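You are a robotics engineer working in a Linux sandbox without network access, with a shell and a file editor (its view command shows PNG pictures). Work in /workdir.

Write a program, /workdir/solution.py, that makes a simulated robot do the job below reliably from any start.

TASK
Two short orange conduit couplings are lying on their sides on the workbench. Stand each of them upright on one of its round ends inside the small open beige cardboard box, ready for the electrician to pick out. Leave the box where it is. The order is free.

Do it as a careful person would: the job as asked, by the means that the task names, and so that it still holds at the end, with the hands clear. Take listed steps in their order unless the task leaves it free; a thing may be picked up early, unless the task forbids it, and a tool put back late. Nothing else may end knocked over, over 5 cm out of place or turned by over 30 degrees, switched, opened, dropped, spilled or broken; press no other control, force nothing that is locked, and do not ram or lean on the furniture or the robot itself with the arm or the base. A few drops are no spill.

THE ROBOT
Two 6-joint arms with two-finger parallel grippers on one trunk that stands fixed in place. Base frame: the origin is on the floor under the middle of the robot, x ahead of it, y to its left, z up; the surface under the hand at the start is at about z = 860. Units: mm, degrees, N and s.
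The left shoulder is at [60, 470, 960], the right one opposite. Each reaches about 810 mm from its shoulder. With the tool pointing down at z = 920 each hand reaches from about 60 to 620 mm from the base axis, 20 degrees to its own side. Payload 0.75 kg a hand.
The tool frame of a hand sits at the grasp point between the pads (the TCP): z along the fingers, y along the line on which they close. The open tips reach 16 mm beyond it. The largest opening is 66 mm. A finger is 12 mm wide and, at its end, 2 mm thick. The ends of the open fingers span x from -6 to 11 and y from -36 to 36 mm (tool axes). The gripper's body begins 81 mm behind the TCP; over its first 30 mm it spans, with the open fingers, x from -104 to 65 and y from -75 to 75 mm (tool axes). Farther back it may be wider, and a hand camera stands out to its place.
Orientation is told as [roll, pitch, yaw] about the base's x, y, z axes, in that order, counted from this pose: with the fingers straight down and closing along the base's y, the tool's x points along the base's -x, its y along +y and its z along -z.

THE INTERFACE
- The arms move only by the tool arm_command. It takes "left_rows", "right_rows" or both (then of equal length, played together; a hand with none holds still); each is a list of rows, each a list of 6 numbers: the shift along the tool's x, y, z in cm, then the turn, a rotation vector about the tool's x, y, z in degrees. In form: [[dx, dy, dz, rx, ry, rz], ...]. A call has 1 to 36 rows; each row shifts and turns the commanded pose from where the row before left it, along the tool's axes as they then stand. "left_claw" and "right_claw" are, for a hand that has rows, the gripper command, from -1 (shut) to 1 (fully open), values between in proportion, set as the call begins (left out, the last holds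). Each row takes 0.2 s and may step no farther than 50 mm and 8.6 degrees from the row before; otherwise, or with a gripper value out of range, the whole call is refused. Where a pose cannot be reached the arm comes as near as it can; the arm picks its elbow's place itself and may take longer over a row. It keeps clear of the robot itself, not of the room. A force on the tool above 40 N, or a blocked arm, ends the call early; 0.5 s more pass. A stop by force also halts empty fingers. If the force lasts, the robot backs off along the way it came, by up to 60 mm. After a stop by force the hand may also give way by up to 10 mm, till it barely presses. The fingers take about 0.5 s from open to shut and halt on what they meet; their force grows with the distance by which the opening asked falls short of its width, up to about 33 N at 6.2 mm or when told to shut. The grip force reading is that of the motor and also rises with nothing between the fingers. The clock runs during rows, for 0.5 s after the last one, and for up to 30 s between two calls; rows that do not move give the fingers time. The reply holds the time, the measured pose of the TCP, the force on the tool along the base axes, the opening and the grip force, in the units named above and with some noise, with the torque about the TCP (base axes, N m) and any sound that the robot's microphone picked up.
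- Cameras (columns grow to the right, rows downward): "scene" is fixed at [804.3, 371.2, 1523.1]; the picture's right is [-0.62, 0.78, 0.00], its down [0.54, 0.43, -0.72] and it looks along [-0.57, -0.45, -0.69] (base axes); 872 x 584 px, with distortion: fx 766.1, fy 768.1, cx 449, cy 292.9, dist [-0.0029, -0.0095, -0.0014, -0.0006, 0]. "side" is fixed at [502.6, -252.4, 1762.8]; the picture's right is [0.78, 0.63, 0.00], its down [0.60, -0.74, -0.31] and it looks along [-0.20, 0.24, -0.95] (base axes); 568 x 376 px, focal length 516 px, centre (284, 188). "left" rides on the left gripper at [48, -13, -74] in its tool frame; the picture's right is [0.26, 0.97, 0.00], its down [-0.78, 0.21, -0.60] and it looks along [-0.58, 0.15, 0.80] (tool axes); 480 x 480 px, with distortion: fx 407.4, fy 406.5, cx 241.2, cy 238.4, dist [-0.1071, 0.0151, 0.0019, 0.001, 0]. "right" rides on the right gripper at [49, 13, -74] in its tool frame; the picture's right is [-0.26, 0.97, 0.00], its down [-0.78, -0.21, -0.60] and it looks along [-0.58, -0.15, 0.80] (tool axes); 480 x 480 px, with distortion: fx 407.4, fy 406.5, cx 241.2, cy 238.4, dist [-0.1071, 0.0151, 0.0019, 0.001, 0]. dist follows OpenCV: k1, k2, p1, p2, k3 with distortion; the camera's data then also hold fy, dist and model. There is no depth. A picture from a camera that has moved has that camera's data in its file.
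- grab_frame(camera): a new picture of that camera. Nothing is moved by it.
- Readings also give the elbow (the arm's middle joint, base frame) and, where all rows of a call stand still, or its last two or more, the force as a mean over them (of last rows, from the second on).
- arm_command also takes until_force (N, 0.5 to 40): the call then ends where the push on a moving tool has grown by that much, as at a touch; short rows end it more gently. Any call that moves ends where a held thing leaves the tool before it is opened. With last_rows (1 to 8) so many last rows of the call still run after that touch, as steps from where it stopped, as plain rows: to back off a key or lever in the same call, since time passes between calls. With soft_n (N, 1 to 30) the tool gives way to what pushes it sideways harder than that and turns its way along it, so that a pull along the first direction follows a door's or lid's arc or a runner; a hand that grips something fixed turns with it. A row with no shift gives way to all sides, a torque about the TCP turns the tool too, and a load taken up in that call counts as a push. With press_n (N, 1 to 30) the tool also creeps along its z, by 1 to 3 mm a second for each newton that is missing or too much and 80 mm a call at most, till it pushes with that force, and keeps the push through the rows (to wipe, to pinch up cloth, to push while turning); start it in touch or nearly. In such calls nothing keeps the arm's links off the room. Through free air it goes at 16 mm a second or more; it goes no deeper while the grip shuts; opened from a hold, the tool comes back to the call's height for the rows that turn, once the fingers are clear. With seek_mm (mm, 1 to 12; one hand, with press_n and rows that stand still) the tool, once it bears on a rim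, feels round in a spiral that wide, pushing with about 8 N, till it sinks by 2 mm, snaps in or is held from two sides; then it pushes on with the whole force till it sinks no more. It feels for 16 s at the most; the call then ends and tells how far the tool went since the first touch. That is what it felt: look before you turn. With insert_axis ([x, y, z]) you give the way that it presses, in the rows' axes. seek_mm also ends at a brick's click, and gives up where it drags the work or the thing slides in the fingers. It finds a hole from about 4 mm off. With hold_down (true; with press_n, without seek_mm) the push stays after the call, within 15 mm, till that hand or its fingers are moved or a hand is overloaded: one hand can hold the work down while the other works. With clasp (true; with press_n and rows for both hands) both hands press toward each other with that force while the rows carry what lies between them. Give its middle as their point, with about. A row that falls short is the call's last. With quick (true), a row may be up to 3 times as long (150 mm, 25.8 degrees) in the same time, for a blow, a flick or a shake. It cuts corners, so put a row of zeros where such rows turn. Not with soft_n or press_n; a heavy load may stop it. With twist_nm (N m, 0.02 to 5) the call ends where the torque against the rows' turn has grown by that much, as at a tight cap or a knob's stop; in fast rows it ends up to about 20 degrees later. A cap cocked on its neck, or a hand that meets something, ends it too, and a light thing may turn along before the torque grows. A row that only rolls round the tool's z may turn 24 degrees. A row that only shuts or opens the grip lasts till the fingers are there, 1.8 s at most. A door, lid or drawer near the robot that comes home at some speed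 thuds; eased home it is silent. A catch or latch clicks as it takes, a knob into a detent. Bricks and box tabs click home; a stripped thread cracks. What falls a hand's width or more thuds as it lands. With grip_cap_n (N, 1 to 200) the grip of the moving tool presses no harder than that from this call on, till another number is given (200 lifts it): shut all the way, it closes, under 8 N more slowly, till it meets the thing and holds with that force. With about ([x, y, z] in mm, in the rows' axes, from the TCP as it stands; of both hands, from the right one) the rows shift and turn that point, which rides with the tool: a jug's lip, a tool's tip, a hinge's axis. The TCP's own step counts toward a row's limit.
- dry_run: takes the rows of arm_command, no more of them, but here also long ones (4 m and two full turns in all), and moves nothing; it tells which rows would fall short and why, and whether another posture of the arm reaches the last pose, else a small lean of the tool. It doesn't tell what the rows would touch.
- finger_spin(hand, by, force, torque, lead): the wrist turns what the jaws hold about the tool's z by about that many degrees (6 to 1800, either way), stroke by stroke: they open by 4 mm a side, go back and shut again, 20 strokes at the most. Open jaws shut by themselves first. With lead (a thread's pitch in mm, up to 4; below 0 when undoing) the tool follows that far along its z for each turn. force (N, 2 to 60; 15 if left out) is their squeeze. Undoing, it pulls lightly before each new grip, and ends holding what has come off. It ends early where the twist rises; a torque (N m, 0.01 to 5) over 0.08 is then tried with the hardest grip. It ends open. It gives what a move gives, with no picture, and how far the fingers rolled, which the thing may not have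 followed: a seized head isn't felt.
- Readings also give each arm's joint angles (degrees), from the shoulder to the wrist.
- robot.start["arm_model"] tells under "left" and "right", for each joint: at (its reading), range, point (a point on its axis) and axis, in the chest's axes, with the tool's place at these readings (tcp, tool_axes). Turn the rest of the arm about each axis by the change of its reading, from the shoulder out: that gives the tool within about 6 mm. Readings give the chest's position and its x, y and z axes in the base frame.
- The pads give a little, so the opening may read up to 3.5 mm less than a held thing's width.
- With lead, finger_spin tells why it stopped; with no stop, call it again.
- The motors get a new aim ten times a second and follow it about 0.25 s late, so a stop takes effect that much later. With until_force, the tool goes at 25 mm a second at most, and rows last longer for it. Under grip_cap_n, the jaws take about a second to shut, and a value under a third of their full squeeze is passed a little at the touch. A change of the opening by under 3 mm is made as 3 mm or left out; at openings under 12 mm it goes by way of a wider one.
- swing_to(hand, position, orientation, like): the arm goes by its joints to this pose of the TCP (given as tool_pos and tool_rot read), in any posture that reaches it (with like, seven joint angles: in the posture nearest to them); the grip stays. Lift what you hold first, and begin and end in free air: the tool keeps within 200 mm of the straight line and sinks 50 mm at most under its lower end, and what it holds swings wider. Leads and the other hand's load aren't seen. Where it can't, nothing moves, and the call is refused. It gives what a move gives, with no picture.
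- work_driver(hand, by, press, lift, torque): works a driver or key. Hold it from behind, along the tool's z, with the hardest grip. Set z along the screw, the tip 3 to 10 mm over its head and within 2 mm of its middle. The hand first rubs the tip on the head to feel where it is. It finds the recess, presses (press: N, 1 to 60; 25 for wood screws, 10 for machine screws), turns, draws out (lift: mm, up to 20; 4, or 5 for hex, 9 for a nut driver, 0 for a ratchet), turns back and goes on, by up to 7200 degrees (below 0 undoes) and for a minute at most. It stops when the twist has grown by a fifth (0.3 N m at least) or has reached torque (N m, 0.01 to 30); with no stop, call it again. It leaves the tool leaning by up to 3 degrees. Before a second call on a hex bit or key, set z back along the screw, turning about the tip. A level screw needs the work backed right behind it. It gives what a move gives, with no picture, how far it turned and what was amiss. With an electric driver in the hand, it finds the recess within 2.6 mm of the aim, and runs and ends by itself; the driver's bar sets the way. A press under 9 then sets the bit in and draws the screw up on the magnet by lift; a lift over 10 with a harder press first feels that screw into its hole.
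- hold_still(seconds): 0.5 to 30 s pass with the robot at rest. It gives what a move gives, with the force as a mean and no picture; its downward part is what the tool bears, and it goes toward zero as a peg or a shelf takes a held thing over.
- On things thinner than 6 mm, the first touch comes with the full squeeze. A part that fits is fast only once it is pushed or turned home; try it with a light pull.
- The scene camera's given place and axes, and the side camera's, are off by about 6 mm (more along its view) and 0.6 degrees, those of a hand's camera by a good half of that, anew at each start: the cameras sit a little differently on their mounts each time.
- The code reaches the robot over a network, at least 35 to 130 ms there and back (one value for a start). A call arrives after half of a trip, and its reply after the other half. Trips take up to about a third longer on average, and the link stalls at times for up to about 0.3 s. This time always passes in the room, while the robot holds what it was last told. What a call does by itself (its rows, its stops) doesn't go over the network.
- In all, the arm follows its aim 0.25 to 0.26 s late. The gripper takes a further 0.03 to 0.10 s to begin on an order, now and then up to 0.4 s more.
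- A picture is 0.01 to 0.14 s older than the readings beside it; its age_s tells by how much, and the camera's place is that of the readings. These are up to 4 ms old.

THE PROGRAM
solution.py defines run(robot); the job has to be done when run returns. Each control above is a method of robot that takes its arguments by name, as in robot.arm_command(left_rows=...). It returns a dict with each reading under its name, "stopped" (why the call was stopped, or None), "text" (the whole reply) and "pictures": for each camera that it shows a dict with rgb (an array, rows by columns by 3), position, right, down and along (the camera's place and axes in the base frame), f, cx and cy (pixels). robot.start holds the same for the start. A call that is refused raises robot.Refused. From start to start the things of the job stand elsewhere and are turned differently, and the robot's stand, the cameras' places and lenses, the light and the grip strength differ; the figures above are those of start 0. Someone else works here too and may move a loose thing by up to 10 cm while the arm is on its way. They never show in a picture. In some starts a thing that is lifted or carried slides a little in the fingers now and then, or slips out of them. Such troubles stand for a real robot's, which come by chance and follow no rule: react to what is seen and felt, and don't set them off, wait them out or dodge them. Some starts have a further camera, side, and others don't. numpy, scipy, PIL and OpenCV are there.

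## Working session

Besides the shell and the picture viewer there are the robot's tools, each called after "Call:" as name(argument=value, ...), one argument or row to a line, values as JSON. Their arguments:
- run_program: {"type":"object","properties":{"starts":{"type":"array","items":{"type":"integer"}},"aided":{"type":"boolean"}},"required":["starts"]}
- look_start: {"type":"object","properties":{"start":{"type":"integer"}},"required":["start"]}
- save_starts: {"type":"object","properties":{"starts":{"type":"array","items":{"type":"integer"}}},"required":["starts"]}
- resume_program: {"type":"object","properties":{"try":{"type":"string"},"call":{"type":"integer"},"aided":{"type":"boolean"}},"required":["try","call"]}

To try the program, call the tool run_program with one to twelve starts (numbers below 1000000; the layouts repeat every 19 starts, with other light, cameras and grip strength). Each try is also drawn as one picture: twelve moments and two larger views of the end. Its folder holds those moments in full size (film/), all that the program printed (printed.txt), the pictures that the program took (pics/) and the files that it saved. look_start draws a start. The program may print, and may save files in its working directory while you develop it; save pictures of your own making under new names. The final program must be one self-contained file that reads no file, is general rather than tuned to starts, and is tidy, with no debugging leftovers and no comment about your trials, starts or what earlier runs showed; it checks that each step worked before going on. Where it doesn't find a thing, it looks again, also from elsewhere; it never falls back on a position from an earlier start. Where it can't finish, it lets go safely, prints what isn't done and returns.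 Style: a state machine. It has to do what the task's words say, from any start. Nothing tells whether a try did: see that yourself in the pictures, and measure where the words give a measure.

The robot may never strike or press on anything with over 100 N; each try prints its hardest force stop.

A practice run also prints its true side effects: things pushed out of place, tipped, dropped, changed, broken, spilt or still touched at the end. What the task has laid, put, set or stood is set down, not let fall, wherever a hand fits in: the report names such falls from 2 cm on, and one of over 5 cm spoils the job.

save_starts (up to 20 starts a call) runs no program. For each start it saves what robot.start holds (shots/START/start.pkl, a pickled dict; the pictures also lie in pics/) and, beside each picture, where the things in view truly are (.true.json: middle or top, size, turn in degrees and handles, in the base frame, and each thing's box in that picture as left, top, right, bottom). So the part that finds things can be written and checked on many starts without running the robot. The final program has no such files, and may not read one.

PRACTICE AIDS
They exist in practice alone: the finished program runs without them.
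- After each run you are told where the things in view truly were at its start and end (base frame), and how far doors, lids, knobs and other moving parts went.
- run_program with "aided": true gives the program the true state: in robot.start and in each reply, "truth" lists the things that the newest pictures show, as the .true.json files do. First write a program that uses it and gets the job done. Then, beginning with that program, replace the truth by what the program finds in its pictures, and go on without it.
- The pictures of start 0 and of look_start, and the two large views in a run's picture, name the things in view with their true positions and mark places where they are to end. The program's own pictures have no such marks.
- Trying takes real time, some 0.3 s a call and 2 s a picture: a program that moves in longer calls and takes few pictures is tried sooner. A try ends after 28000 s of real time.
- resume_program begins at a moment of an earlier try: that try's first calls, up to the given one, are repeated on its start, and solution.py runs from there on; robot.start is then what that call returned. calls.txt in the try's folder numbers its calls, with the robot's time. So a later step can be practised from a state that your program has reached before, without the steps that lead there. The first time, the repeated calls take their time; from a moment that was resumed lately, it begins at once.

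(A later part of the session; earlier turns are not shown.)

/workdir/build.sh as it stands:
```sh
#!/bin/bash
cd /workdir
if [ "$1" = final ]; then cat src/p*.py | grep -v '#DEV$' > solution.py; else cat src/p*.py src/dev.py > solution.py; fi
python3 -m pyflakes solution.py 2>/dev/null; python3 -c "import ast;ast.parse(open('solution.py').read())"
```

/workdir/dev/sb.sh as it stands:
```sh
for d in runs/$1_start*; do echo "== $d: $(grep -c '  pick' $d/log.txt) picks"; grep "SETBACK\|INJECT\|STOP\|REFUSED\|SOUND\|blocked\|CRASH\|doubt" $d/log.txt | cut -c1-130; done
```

```bash
cd /workdir && bash dev/sb.sh 015; for s in 834 873; do grep -v "settle \|seen\|  fit\|mouth\|gone?\|grasp\|STATE\|    box" runs/015_start$s/log.txt | sed -n '/INJECT/,$p' | head -7 | cut -c1-170; done; grep -v "settle \|seen\|  fit\|mouth\|gone?\|grasp\|STATE\|    box" runs/015_start873/log.txt | grep -A12 "place.*box" | cut -c1-230 | grep "place\|held\|down\|low"; sed -i "s/^MODE = .*/MODE = 'drop box'/" src/dev.py; ./build.sh
```

```text
== runs/015_start834: 4 picks
[179#91] INJECT drop c[458, 95, 887] y-89.0 t90 s[446, 110, 885] y69.0 t0 c[500, 241, 873] y136.0 t180
[182#92] SETBACK a coupling slipped out of the fingers
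== runs/015_start873: 4 picks
[123#56] INJECT drop c[413, 97, 873] y-87.0 t32 s[500, 34, 885] y177.0 t0 c[640, 89, 873] y-38.0 t0
[125#57] SETBACK a coupling slipped out of the fingers
[179#91] INJECT drop c[458, 95, 887] y-89.0 t90 s[446, 110, 885] y69.0 t0 c[500, 241, 873] y136.0 t180
[182#92] SETBACK a coupling slipped out of the fingers
[189#98]   observe 3 B(443.2 110.0 68.8) C(454.6 95.4 886.5|0.00 0.00 1.00) C(495.2 242.6 873.0|-0.73 0.68 0.00) 1
[192#100]   observe 4 B(443.3 110.1 68.8) C(454.6 95.4 886.5|0.00 0.00 1.00) C(495.4 242.3 873.0|-0.73 0.68 0.00) 2
[192#100]   pick left 56 lie[495. 242.] tilt 34 op 46 cl [ 4 39 60 99] c 2.8 q [ 24.  16. 113.  29.  20. 130.]
[206#109]    low [ 0.3  1.1 -1.6]
[208#110]   gripped 25.6 C(9.8 1.1 11.5|-0.83 -0.01 -0.55)
[123#56] INJECT drop c[413, 97, 873] y-87.0 t32 s[500, 34, 885] y177.0 t0 c[640, 89, 873] y-38.0 t0
[125#57] SETBACK a coupling slipped out of the fingers
[138#65]   observe 4 B(502.3 33.6 177.3) C(413.8 97.5 873.0|-0.06 1.00 0.00) C(640.6 90.4 873.0|-0.80 0.60 0.00) 2
[138#65]   pick left 46 lie[414.  98.] tilt 44 op 46 cl [ 4 13 38 99] c 3.0 q [ 33.  23. 106.  59.  39.  79.]
[159#75]    low [-0.   0.8 -0.2]
[161#76]   gripped 25.7 C(11.9 0.1 17.4|-0.72 -0.00 -0.70)
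[164#78]   held 25.7 C(11.9 0.0 17.4|-0.72 -0.00 -0.70) C(14.6 -0.0 17.8|-0.72 0.00 -0.69) C(412.9 96.5 938.5|-0.06 1.00 0.01) c[412, 97, 939] y-86.0 t32 s[500, 34, 885] 
[164#78]   place left 46 box[-15.  15.] tilt 46 op 32 cl [32 52  1 84] c 1.8 q [ 38.  39.  72.  41.  37. -64.]
[170#80]   held 25.7 C(14.6 -0.0 17.8|-0.72 0.00 -0.69) C(14.8 -0.0 16.7|-0.72 -0.00 -0.69) C(514.9 19.3 951.9|-0.00 -0.00 1.00) c[513, 18, 952] y123.0 t90 s[500, 34, 885] y177.0 t0 c[640, 89, 873] y-38.0 t0
[183#93]    low [ 0.9 -0.8  1.8]
[184#94]    low [ 1.1 -0.   1.2]
[185#95]    low [ 0.4 -0.7  1.2]
[185#95]   down c[515, 16, 887] y-83.0 t90 s[500, 33, 885] y176.0 t0 c[640, 89, 873] y-38.0 t0
[210#112]    low [ 0.4 -0.2  0.6]
[214#115]   held 25.4 C(-4.5 -0.0 17.1|0.72 0.00 -0.70) C(-3.9 -0.0 14.9|0.71 0.00 -0.71) C(639.5 92.2 937.0|-0.79 0.61 0.02) c[516, 14, 886] y-167.0 t90 s[501, 31, 885] y177.0 t0 c[640, 89, 936] y-38.0 t0
[214#115]   place left -45 stand[420. -56.] tilt 45 op 46 cl [22 29 27 70] c 2.0 q [  61.   36.   81.  -35.   23. -138.]
[221#117]   held 25.4 C(-3.9 -0.0 14.9|0.71 0.00 -0.71) C(-3.3 -0.0 14.3|0.70 -0.00 -0.72) C(421.0 -58.6 948.6|-0.01 0.02 1.00) c[516, 14, 886] y-167.0 t90 s[501, 31, 885] y177.0 t0 c[419, -60, 945] y152.0 t90
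[267#154]   place left 27 box[15. -0.] tilt 27 op 35 cl [29 80  0  8] c 1.2 q [ 54.  44.  56. -26.  63.  57.]
[270#156]   held 26.1 C(8.5 0.0 18.8|-0.46 0.00 -0.89) C(9.1 0.0 19.7|-0.41 -0.00 -0.91) C(486.7 28.7 947.3|-0.05 0.00 1.00) c[516, 14, 886] y-167.0 t90 s[501, 31, 885] y177.0 t0 c[486, 28, 948] y-178.0 t86
[277#163]    low [ 0.9 -1.1  1.6]
[278#164]    low [ 0.3 -1.   1.8]
[279#165]    low [ 0.2 -0.7  1.8]
[279#165]   down c[516, 14, 886] y-157.0 t90 s[501, 31, 885] y177.0 t0 c[488, 31, 888] y-179.0 t84
```

Call:
run_program(
  starts=[913,954,999],
  aided=true,
)

```text
start 913: the program ran to its end; ended at 369 s after 191 calls; force stops 0; side effects: none; picture: runs/016_start913/film.png
truly, at the start (base frame, mm): conduit coupling middle [470.0, -98.0, 873.0], turned 105.0 degrees; small open box middle [436.0, 14.0, 885.0], turned 60.0 degrees; conduit coupling middle [628.0, 116.0, 873.0], turned 150.0 degrees; battery charger middle [500.0, -340.0, 889.0], turned -180.0 degrees; cordless drill direction switch middle [620.0, -25.0, 896.0], turned to 0.0 degrees (shut 0.0, open 40.0); cordless drill middle [627.0, -124.0, 891.0], turned 0.0 degrees
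truly, at the end (base frame, mm): conduit coupling middle [458.0, 37.0, 877.0], turned -29.0 degrees; small open box middle [441.0, 20.0, 885.0], turned 61.0 degrees; conduit coupling middle [439.0, -6.0, 886.0], turned -101.0 degrees; battery charger plug middle [425.0, -538.0, 1020.0], turned -180.0 degrees; battery charger cord middle [448.0, -492.0, 894.0]; battery charger middle [500.0, -340.0, 889.0], turned -180.0 degrees
truly, parts that move: cordless drill direction switch turns from 0 (shut) to 40 (open) degrees: 0 at the start, 0 to 0 on the way, 0 at the end; cordless drill chuck turns from 0 (shut) to 360 (open) degrees: 0 at the start, 0 to 0 on the way, 0 at the end; cordless drill trigger slides from 0 (shut) to 7 (open) mm: -0 at the start, -0 to -0 on the way, -0 at the end; impact driver direction switch turns from 0 (shut) to 40 (open) degrees: 0 at the start, 0 to 0 on the way, 0 at the end; brad nailer trigger slides from 0 (shut) to 7 (open) mm: -0 at the start, -0 to -0 on the way, -0 at the end; impact driver chuck turns from 0 (shut) to 360 (open) degrees: 0 at the start, 0 to 0 on the way, 0 at the end
Not done: 1 of 2 couplings stand in the box; no safe way to a coupling was found.

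start 954: the program ran to its end; ended at 812 s after 526 calls; force stops 0; side effects: none; picture: runs/016_start954/film.png
truly, at the start (base frame, mm): conduit coupling middle [468.0, 7.0, 873.0], turned -130.0 degrees; small open box middle [353.0, 48.0, 885.0], turned -62.0 degrees; conduit coupling middle [578.0, 43.0, 873.0], turned -65.0 degrees; cordless drill direction switch middle [520.0, -75.0, 896.0], turned to 0.0 degrees (shut 0.0, open 40.0); cordless drill middle [527.0, -174.0, 891.0], turned 0.0 degrees; cordless drill trigger middle [558.0, -170.0, 891.0], slid to -0.0 (shut 0.0, open 7.0); battery pack middle [524.0, -285.0, 891.0], turned 0.0 degrees; battery charger middle [400.0, -390.0, 889.0], turned -180.0 degrees; cordless drill chuck middle [615.0, -120.0, 891.0], turned to 0.0 degrees (shut 0.0, open 360.0); glue block middle [670.0, 147.0, 875.0], turned 0.0 degrees; pack one charge check button middle [579.0, -286.0, 879.0], slid to -0.0 (shut 0.0, open 4.0)
truly, at the end (base frame, mm): conduit coupling middle [348.0, 29.0, 886.0], turned 175.0 degrees; small open box middle [342.0, 44.0, 885.0], turned -69.0 degrees; conduit coupling middle [342.0, 69.0, 886.0], turned 90.0 degrees; battery charger plug middle [325.0, -588.0, 1020.0], turned -180.0 degrees; battery charger middle [400.0, -390.0, 889.0], turned -180.0 degrees; battery charger cord middle [348.0, -542.0, 894.0]; battery pack middle [524.0, -285.0, 891.0], turned 0.0 degrees; pack one charge check button middle [579.0, -286.0, 879.0], slid to -0.0 (shut 0.0, open 4.0); cordless drill middle [527.0, -174.0, 891.0], turned 0.0 degrees; cordless drill trigger middle [558.0, -170.0, 891.0], slid to -0.0 (shut 0.0, open 7.0); brad nailer middle [650.0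, -419.0, 891.0], turned 0.0 degrees; battery pack middle [624.0, -515.0, 891.0], turned 0.0 degrees
truly, parts that move: cordless drill direction switch turns from 0 (shut) to 40 (open) degrees: 0 at the start, 0 to 0 on the way, 0 at the end; cordless drill trigger slides from 0 (shut) to 7 (open) mm: -0 at the start, -0 to -0 on the way, -0 at the end; cordless drill chuck turns from 0 (shut) to 360 (open) degrees: 0 at the start, 0 to 0 on the way, 0 at the end; pack one charge check button slides from 0 (shut) to 4 (open) mm: -0 at the start, -0 to -0 on the way, -0 at the end; impact driver direction switch turns from 0 (shut) to 40 (open) degrees: 0 at the start, 0 to 0 on the way, 0 at the end; brad nailer trigger slides from 0 (shut) to 7 (open) mm: -0 at the start, -0 to -0 on the way, -0 at the end; nailer safety nose slides from 0 (shut) to 6 (open) mm: -0 at the start, -0 to -0 on the way, -0 at the end; impact driver trigger slides from 0 (shut) to 7 (open) mm: -0 at the start, -0 to -0 on the way, -0 at the end
Both couplings stand upright in the box.

start 999: the program ran to its end; ended at 369 s after 210 calls; force stops 0; side effects: none; picture: runs/016_start999/film.png
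truly, at the start (base frame, mm): conduit coupling middle [395.0, -196.0, 873.0], turned 30.0 degrees; small open box middle [531.0, 1.0, 885.0], turned -58.0 degrees; conduit coupling middle [485.0, 155.0, 873.0], turned 54.0 degrees; cordless drill direction switch middle [570.0, -75.0, 896.0], turned to 0.0 degrees (shut 0.0, open 40.0); cordless drill middle [577.0, -174.0, 891.0], turned 0.0 degrees; battery charger middle [450.0, -390.0, 889.0], turned -180.0 degrees; cordless drill trigger middle [608.0, -170.0, 891.0], slid to -0.0 (shut 0.0, open 7.0); battery pack middle [574.0, -285.0, 891.0], turned 0.0 degrees; cordless drill chuck middle [665.0, -120.0, 891.0], turned to 0.0 degrees (shut 0.0, open 360.0)
truly, at the end (base frame, mm): conduit coupling middle [530.0, -7.0, 886.0], turned -113.0 degrees; small open box middle [531.0, 4.0, 885.0], turned -57.0 degrees; conduit coupling middle [535.0, 25.0, 886.0], turned 126.0 degrees; battery charger plug middle [375.0, -588.0, 1020.0], turned -180.0 degrees; battery charger cord middle [398.0, -542.0, 894.0]; battery charger middle [450.0, -390.0, 889.0], turned -180.0 degrees; battery pack middle [574.0, -285.0, 891.0], turned 0.0 degrees
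truly, parts that move: cordless drill direction switch turns from 0 (shut) to 40 (open) degrees: 0 at the start, 0 to 0 on the way, 0 at the end; cordless drill trigger slides from 0 (shut) to 7 (open) mm: -0 at the start, -0 to -0 on the way, -0 at the end; cordless drill chuck turns from 0 (shut) to 360 (open) degrees: 0 at the start, 0 to 0 on the way, 0 at the end; pack one charge check button slides from 0 (shut) to 4 (open) mm: -0 at the start, -0 to -0 on the way, -0 at the end; brad nailer trigger slides from 0 (shut) to 7 (open) mm: -0 at the start, -0 to -0 on the way, -0 at the end; nailer safety nose slides from 0 (shut) to 6 (open) mm: -0 at the start, -0 to -0 on the way, -0 at the end; impact driver direction switch turns from 0 (shut) to 40 (open) degrees: 0 at the start, 0 to 0 on the way, 0 at the end; impact driver trigger slides from 0 (shut) to 7 (open) mm: -0 at the start, -0 to -0 on the way, -0 at the end
Both couplings stand upright in the box.
```

```bash
cd /workdir; bash dev/sb.sh 016 | cut -c1-110 | uniq -f1 -c | cut -c6-; for s in 913 999; do echo "== $s"; grep "INJECT\|  pick\|gripped\|  down\|observe" runs/016_start$s/log.txt | sed -n '/INJECT/,$p' | cut -c1-125 | head -9; done
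```

```text
 1 == runs/016_start913: 7 picks
 1 [188#91] INJECT drop c[440, 36, 890] y-5.0 t62 s[436, 14, 885] y59.0 t0 c[628, 116, 873] y150.0 t0
 1 [190#92] SETBACK a coupling slipped out of the fingers
 2 [206#101] SETBACK things were moved
 1 [334#186] SETBACK a coupling could not be gripped
 4 [337#190] SETBACK no safe way to a coupling was found
 1 == runs/016_start954: 16 picks
 1 [173#94] INJECT drop c[350, 30, 877] y-76.0 t32 s[353, 48, 885] y-62.0 t0 c[578, 43, 873] y-65.0 t0
 1 [175#95] SETBACK a coupling slipped out of the fingers
 1 [205#111] SETBACK a coupling could not be gripped
 1 [206#113] STOP left None ['left hand out of reach, approached as far as the arm can: row 2 (row 2: joint 3 at 
 1 [210#117] STOP left None ['left hand out of reach, approached as far as the arm can: row 4 (row 4: joint 3 at 
 1 [213#120] STOP left None ['left hand out of reach, approached as far as the arm can: row 5 (row 5: joint 3 at 
 1 [248#137] SETBACK a coupling could not be gripped
 1 [249#139] STOP left None ['left hand out of reach, approached as far as the arm can: row 1 (row 1: joint 3 at 
 1 [253#143] STOP left None ['left hand out of reach, approached as far as the arm can: row 4 (row 4: joint 3 at 
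 2 [255#146] STOP left None ['left hand out of reach, approached as far as the arm can: row 3 (row 3: joint 3 at 
 1 [260#152] STOP left None ['left hand out of reach, approached as far as the arm can: row 2 (row 2: joint 3 at 
 1 [262#155] STOP left None ['left hand out of reach, approached as far as the arm can: row 3 (row 3: joint 3 at 
 1 [265#158] STOP left None ['left hand out of reach, approached as far as the arm can: row 2 (row 2: joint 3 at 
 2 [268#161] STOP left None ['left hand out of reach, approached as far as the arm can: row 3 (row 3: joint 3 at 
 1 [293#177] SETBACK a coupling could not be gripped
 3 [294#179] STOP left None ['left hand out of reach, approached as far as the arm can: row 2 (row 2: joint 3 at 
 1 [303#189] STOP left None ['left hand out of reach, approached as far as the arm can: row 3 (row 3: joint 3 at 
 1 [305#192] STOP left None ['left hand out of reach, approached as far as the arm can: row 4 (row 4: joint 3 at 
 1 [335#208] SETBACK a coupling could not be gripped
 1 [336#210] STOP left None ['left hand out of reach, approached as far as the arm can: row 2 (row 2: joint 3 at 
 2 [340#214] STOP left None ['left hand out of reach, approached as far as the arm can: row 4 (row 4: joint 3 at 
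 1 [345#220] STOP left None ['left hand out of reach, approached as far as the arm can: row 3 (row 3: joint 3 at 
 5 [347#223] STOP left None ['left hand out of reach, approached as far as the arm can: row 2 (row 2: joint 3 at 
 5 [360#238] STOP left None ['left hand out of reach, approached as far as the arm can: row 3 (row 3: joint 3 at 
 1 [375#253] STOP left None ['left hand out of reach, approached as far as the arm can: row 2 (row 2: joint 3 at 
 1 [402#267] SETBACK a coupling could not be gripped
 1 [403#269] STOP left None ['left hand out of reach, approached as far as the arm can: row 1 (row 1: joint 3 at 
 2 [407#273] STOP left None ['left hand out of reach, approached as far as the arm can: row 3 (row 3: joint 3 at 
 3 [412#279] STOP left None ['left hand out of reach, approached as far as the arm can: row 2 (row 2: joint 3 at 
 1 [432#292] STOP left stopped in row 36 (left hand): the arm was blocked; the commanded pose is now the measured
 3 [623#403] SETBACK a coupling could not be gripped
 1 == runs/016_start999: 5 picks
 1 [190#97] INJECT drop c[395, -196, 873] y30.0 t0 s[531, 1, 885] y-58.0 t0 c[433, -50, 873] y-161.0 t60
 1 [193#98] SETBACK a coupling slipped out of the fingers
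== 913
[188#91] INJECT drop c[440, 36, 890] y-5.0 t62 s[436, 14, 885] y59.0 t0 c[628, 116, 873] y150.0 t0
[198#98]   observe 3 B(439.0 16.5 60.2) C(629.8 119.9 873.0|-0.87 0.50 0.00) C(455.2 37.7 886.5|0.00 0.00 1.00) 2
[198#98]   pick left -46 lie[630. 120.] tilt 44 op 46 cl [ 4 28 69 73] c 2.5 q [32. 41. 73. -3. 22.  5.]
[213#106]   observe 3 B(438.8 16.2 60.1) C(630.2 119.8 873.0|-0.87 0.50 0.00) C(438.2 49.6 877.0|0.34 0.94 0.00) 2
[213#106]   pick left -46 lie[630. 120.] tilt 44 op 46 cl [ 4 28 68 75] c 2.5 q [32. 41. 73. -4. 22.  6.]
[230#114]   gripped 25.5 C(-6.8 -1.2 15.7|0.72 0.00 -0.69)
[246#126]   down c[440, 36, 890] y-5.0 t62 s[436, 14, 885] y59.0 t0 c[551, 59, 883] y-154.0 t90
[256#134]   observe 3 B(439.0 16.8 59.9) C(552.7 62.0 882.5|0.00 0.00 1.00) C(455.1 37.6 886.5|0.00 0.00 1.00) 2
[256#134]   pick left 26 stand[553.  62.] tilt 26 op 46 cl [28 79 18 31] c 1.6 q [40. 45. 53.  1. 56. -1.]
== 999
[190#97] INJECT drop c[395, -196, 873] y30.0 t0 s[531, 1, 885] y-58.0 t0 c[433, -50, 873] y-161.0 t60
[207#108]   observe 5 B(528.4 -0.3 122.1) C(429.8 -50.5 873.0|0.94 0.33 0.00) C(392.7 -197.1 873.0|0.87 0.49 0.00) 2
[207#108]   pick right 46 lie[430. -51.] tilt 44 op 46 cl [ 4 13 72 57] c 4.6 q [ 59.  27. 100. -60.  30. -94.]
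[232#121]   gripped 25.7 C(12.7 -2.1 17.3|0.72 -0.00 0.69)
[249#134]   down c[395, -196, 873] y30.0 t0 s[531, 1, 885] y-58.0 t0 c[535, 21, 887] y-153.0 t90
[263#142]   observe 3 B(528.1 2.9 123.1) C(393.0 -197.2 873.0|0.87 0.50 0.00) C(532.7 24.2 886.5|0.00 0.00 1.00) 2
[263#142]   pick right 56 lie[ 393. -197.] tilt 34 op 46 cl [ 4 12 99 99] c 4.4 q [  43.    6.  128.  -31.   14. -140.]
[280#153]   gripped 25.5 C(8.1 0.2 12.1|0.83 0.00 0.56)
[300#166]   down c[423, -103, 883] y-50.0 t94 s[531, 4, 885] y-57.0 t0 c[535, 25, 887] y128.0 t90
```

```bash
cd /workdir && grep "INJECT\|  pick\|gripped\|STATE locate" runs/016_start954/log.txt | sed -n '/INJECT/,$p' | cut -c1-125 | head -30
```

```text
[173#94] INJECT drop c[350, 30, 877] y-76.0 t32 s[353, 48, 885] y-62.0 t0 c[578, 43, 873] y-65.0 t0
[175#95] STATE locate c[350, 30, 877] y-76.0 t32 s[353, 48, 885] y-62.0 t0 c[578, 43, 873] y-65.0 t0
[184#101]   pick left -41 lie[574.  43.] tilt 49 op 46 cl [ 4 19 92 99] c 5.0 q [ 31.  43.  72.  52.  31. -68.]
[205#111] SETBACK a coupling could not be gripped
[205#111] STATE locate c[350, 30, 877] y-76.0 t32 s[353, 48, 885] y-62.0 t0 c[578, 43, 873] y-65.0 t0
[220#126]   pick left 51 lie[576.  41.] tilt 39 op 46 cl [ 4 26 92 99] c 5.2 q [ 33.  47.  61.  30.  40. 135.]
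[248#137] SETBACK a coupling could not be gripped
[248#137] STATE locate c[350, 30, 877] y-76.0 t32 s[353, 48, 885] y-62.0 t0 c[578, 43, 873] y-65.0 t0
[271#167]   pick left -56 lie[574.  43.] tilt 34 op 46 cl [ 4 45 95 99] c 5.7 q [ 34.  50.  51.  22.  49. -38.]
[293#177] SETBACK a coupling could not be gripped
[293#177] STATE locate c[350, 30, 877] y-76.0 t32 s[353, 48, 885] y-62.0 t0 c[578, 43, 873] y-65.0 t0
[312#198]   pick left -41 lie[575.  42.] tilt 49 op 46 cl [ 4 19 93 99] c 6.6 q [ 31.  44.  71.  52.  32. -68.]
[335#208] SETBACK a coupling could not be gripped
[335#208] STATE locate c[350, 30, 877] y-76.0 t32 s[353, 48, 885] y-62.0 t0 c[578, 43, 873] y-65.0 t0
[376#256]   pick left 51 lie[575.  42.] tilt 39 op 46 cl [ 4 26 93 99] c 6.2 q [ 33.  47.  61.  31.  41. 133.]
[402#267] SETBACK a coupling could not be gripped
[402#267] STATE locate c[350, 30, 877] y-76.0 t32 s[353, 48, 885] y-62.0 t0 c[578, 43, 873] y-65.0 t0
[442#297]   pick left -56 lie[574.  43.] tilt 34 op 46 cl [ 4 45 96 99] c 7.4 q [ 34.  50.  51.  23.  50. -38.]
[469#308]   gripped 25.6 C(-1.6 0.2 13.2|0.83 -0.00 -0.56)
[485#321] STATE locate c[350, 30, 877] y-76.0 t32 s[353, 48, 885] y-62.0 t0 c[473, 63, 873] y-89.0 t0
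[496#329]   pick right -36 lie[469.  64.] tilt 54 op 46 cl [ 4  9 24 59] c 4.0 q [ 42.  49.  64.  58.  43. -87.]
[525#340]   gripped 25.6 C(-5.4 0.1 20.7|-0.59 0.00 0.81)
[545#355] STATE locate c[350, 30, 877] y-76.0 t32 s[353, 48, 885] y-62.0 t0 c[487, 16, 883] y43.0 t90
[553#363]   pick right 36 stand[481.  17.] tilt 36 op 46 cl [28 36 21 63] c 3.3 q [51. 40. 67. -6. 36.  5.]
[575#373]   gripped 26.0 C(11.5 0.1 21.0|-0.59 0.00 -0.81)
[590#386] STATE locate c[351, 32, 877] y-77.0 t32 s[354, 49, 885] y-63.0 t0 c[351, 73, 886] y98.0 t90
[595#390]   pick left -65 box[-12.  12.] tilt 17 op 31 cl [14 78 -8 -2] c 6.7 q [ 54.  26.  87.   9.  49. -23.]
[623#403] SETBACK a coupling could not be gripped
[623#403] STATE locate c[349, 31, 877] y-82.0 t32 s[348, 46, 885] y-65.0 t0 c[346, 71, 886] y95.0 t90
[629#407]   pick left 78 box[-13.   6.] tilt 10 op 31 cl [13 96 -5  1] c 5.1 q [ 55.  30.  80.   6.  60. 153.]
```

```bash
cd /workdir && ls && wc -l src/*.py && cat build.sh && cat src/dev.py
```

```text
backup_012_dev.py
build.sh
dev
pics
runs
shots
solution.py
src
src_012
start0
t1.py
t2.py
t3.py
t4.py
t5.py
t6.py
t7.py
t8.py
   84 src/dev.py
  102 src/p1_base.py
  214 src/p2_arm.py
  214 src/p3_view.py
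  185 src/p4_things.py
  219 src/p5_couplings.py
   86 src/p6_bench.py
  221 src/p7_plan.py
  406 src/p8_job.py
 1731 total
#!/bin/bash
cd /workdir
if [ "$1" = final ]; then cat src/p*.py | grep -v '#DEV$' > solution.py; else cat src/p*.py src/dev.py > solution.py; fi
python3 -m pyflakes solution.py 2>/dev/null; python3 -c "import ast;ast.parse(open('solution.py').read())"
import pickle, time, traceback
np.set_printoptions(precision=1, suppress=True, linewidth=250)
_log = open('log.txt', 'w')
_t0 = time.time()
_last = {}
def _f(x):
    if isinstance(x, (float, np.floating)): return round(float(x), 2)
    if isinstance(x, Coupling): return 'C(%.1f %.1f %.1f|%.2f %.2f %.2f)' % (*x.centre, *x.axis)
    if isinstance(x, Box): return 'B(%.1f %.1f %.1f)' % (*x.xy, x.yaw)
    if isinstance(x, tuple): return '(' + ' '.join(str(_f(y)) for y in x) + ')'
    return x
def LOG(*a):
    print(f"[{_last.get('clock', 0):.0f}#{_last.get('n', 0)}]", *[_f(x) for x in a], file=_log, flush=True)
_forces = open('forces.txt', 'w')
def FORCE(arm, reply):
    print(_last.get('n', 0), arm.name, *arm.q.round(1), *reply[arm.name + '_contact_force'], int(bool(reply['stopped'])), file=_forces, flush=True)
def _things():
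    return [t for t in _last.get('truth') or [] if 'coupling' in t['name'] or 'open box' in t['name']]
def TRUTH(job):
    return ' '.join('%s%s y%s t%s' % (t['name'][0], [round(c) for c in t['centre']], t.get('yaw'), t.get('tilt')) for t in _things())
def TRUE_GRASP(job):
    return TRUTH(job)
def SHOW(mv, S):
    R = mv.R; op = S.roomiest_opening(mv)
    cl = S.clearances(mv.arm, mv.p[None], R[None], op, S.in_box(mv.place))[:, 0]
    kind = 'box' + str(S.box.local(mv.place.centre)[:2].round()) if S.in_box(mv.place) else ('stand' if mv.place.upright else 'lie') + str(mv.place.centre[:2].round())
    g = mv.grasp.axis
    return f"{mv.arm.name} {'END' if abs(g[1]) > .7 else round(np.degrees(np.arctan2(-g[0], -g[2])))} {kind} tilt {np.degrees(np.arccos(-R[2,2])):.0f} op {op:.0f} cl {np.minimum(cl,99).round().astype(int)} c {mv.cost:.1f} q {mv.arm.solve(mv.p, R).round()}"
def SAVE(job):
    h = job.bench.debug[3]; im = cv2.applyColorMap((h * 3).astype(np.uint8), cv2.COLORMAP_JET); im[h == 0] = 90; im[job.bench.room > 36] = 200; im[~job.bench.debug[2]] = 0
    im = cv2.resize(im, None, fx=2, fy=2, interpolation=cv2.INTER_NEAREST)
    px = lambda p: tuple(((p[:2] - job.bench.grid.origin) / 2)[::-1].astype(int).tolist())
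    cv2.polylines(im, [np.array([px(c) for c in job.box.corners(BOX_INNER + 3, 0)])], True, (255, 0, 255), 1)
    for c in job.couplings: cv2.line(im, px(c.centre - c.axis * 22), px(c.centre + c.axis * 22), (255, 0, 255), 3)
    cv2.imwrite('map.png', im)
    pickle.dump(dict(bench=job.bench, box=(job.box.xy, job.box.yaw), couplings=[(c.centre, c.axis) for c in job.couplings], errors=[a.errors for a in job.arms], scene=job.calibration.scene_error, start={k: v for k, v in job.robot.start.items()}) | dict(bench={k: (v.astype(np.float16) if k == 'field' else v) for k, v in vars(job.bench).items() if k != 'grid'}), open('world.pkl', 'wb'))
class Spy:
    def __init__(s, robot): s._r = robot; s.start = robot.start; s.Refused = robot.Refused; s.meta = []
    def __getattr__(s, name):
        f = getattr(s._r, name)
        def call(**k):
            r = f(**k); _last['n'] = _last.get('n', 0) + 1
            for key in ('truth', 'clock'):
                if r.get(key): _last[key] = r[key]
            for n in ('left', 'right'):
                if n + '_width' in r: _last[n] = r[n + '_width']
            if name == 'grab_frame':
                pic = r['pictures'][k['camera']]
                s.meta.append(dict(n=_last['n'], camera=k['camera'], pic={a: b for a, b in pic.items() if a != 'rgb'}, width=_last.get(k['camera']), truth=r.get('truth')))
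            elif 'sound' in r['text'].lower() or 'thud' in r['text']: LOG('SOUND', [l for l in r['text'].split('\n') if 'sound' in l.lower() or 'thud' in l])
            return r
        return call
_run = run
def run(robot):
    spy = Spy(robot)
    try: _run(spy)
    except Exception:
        LOG('CRASH', traceback.format_exc()); raise
    finally:
        pickle.dump(spy.meta, open('meta.pkl', 'wb')); LOG('END real', time.time() - _t0)
MODE = 'drop box'
def INJECT(job, state):
    if not MODE: return state
    st = _last.setdefault('inj', dict(rng=np.random.default_rng(int(abs(sum(job.robot.start['left_tool_pos'])) * 10)), done=set()))
    rng, done, name = st['rng'], st['done'], state.__name__
    def offset(p, room, others):
        for _ in range(500):
            d = turn(2, rng.uniform(0, 360))[:, 0] * rng.uniform(12, 100)
            if job.bench.room_at((p + d)[None])[0] > room and all(norm((p + d - o)[:2]) > 95 for o in others): return d
        return np.zeros(3)
    if 'stale' in MODE and name == 'choose' and 'c' not in done:
        done.add('c')
        job.couplings = [lying(*(c.centre + offset(c.centre, 35, [job.box.centre]))[:2], heading(c.axis) + rng.uniform(-20, 20)) for c in job.couplings]
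        LOG('INJECT stale couplings', *job.couplings)
    if 'stale' in MODE and name == 'carry' and 'b' not in done and job.planner.around.in_box(job.planner.place(job.active, job.held).place):
        done.add('b'); job.box = Box(job.box.xy + offset(job.box.centre, 40, [c.centre for c in job.couplings])[:2], job.box.yaw + rng.uniform(-15, 15))
        job.planner = Planner(job.arms, Surroundings(job.bench, job.box, job.couplings)); LOG('INJECT stale box', job.box)
    if 'drop' in MODE and name == 'aim' and 'd' not in done and job.box.contains(job.move.place.centre) == ('box' in MODE) and ('second' not in MODE or job.finished()):
        done.add('d'); arm = job.active
        if 'box' in MODE:
            p, R = arm.pose(); c = job.held.moved(p, R).centre; T = from_vector(R[:, 1] * (30 if R[2, 0] * 1 < 0 else -30))
            arm.slide(c + T @ (p - c) + 5 * UP, T @ R)
        arm.open_to(50); arm.grip(); LOG('INJECT drop', TRUTH(job))
    return state
```

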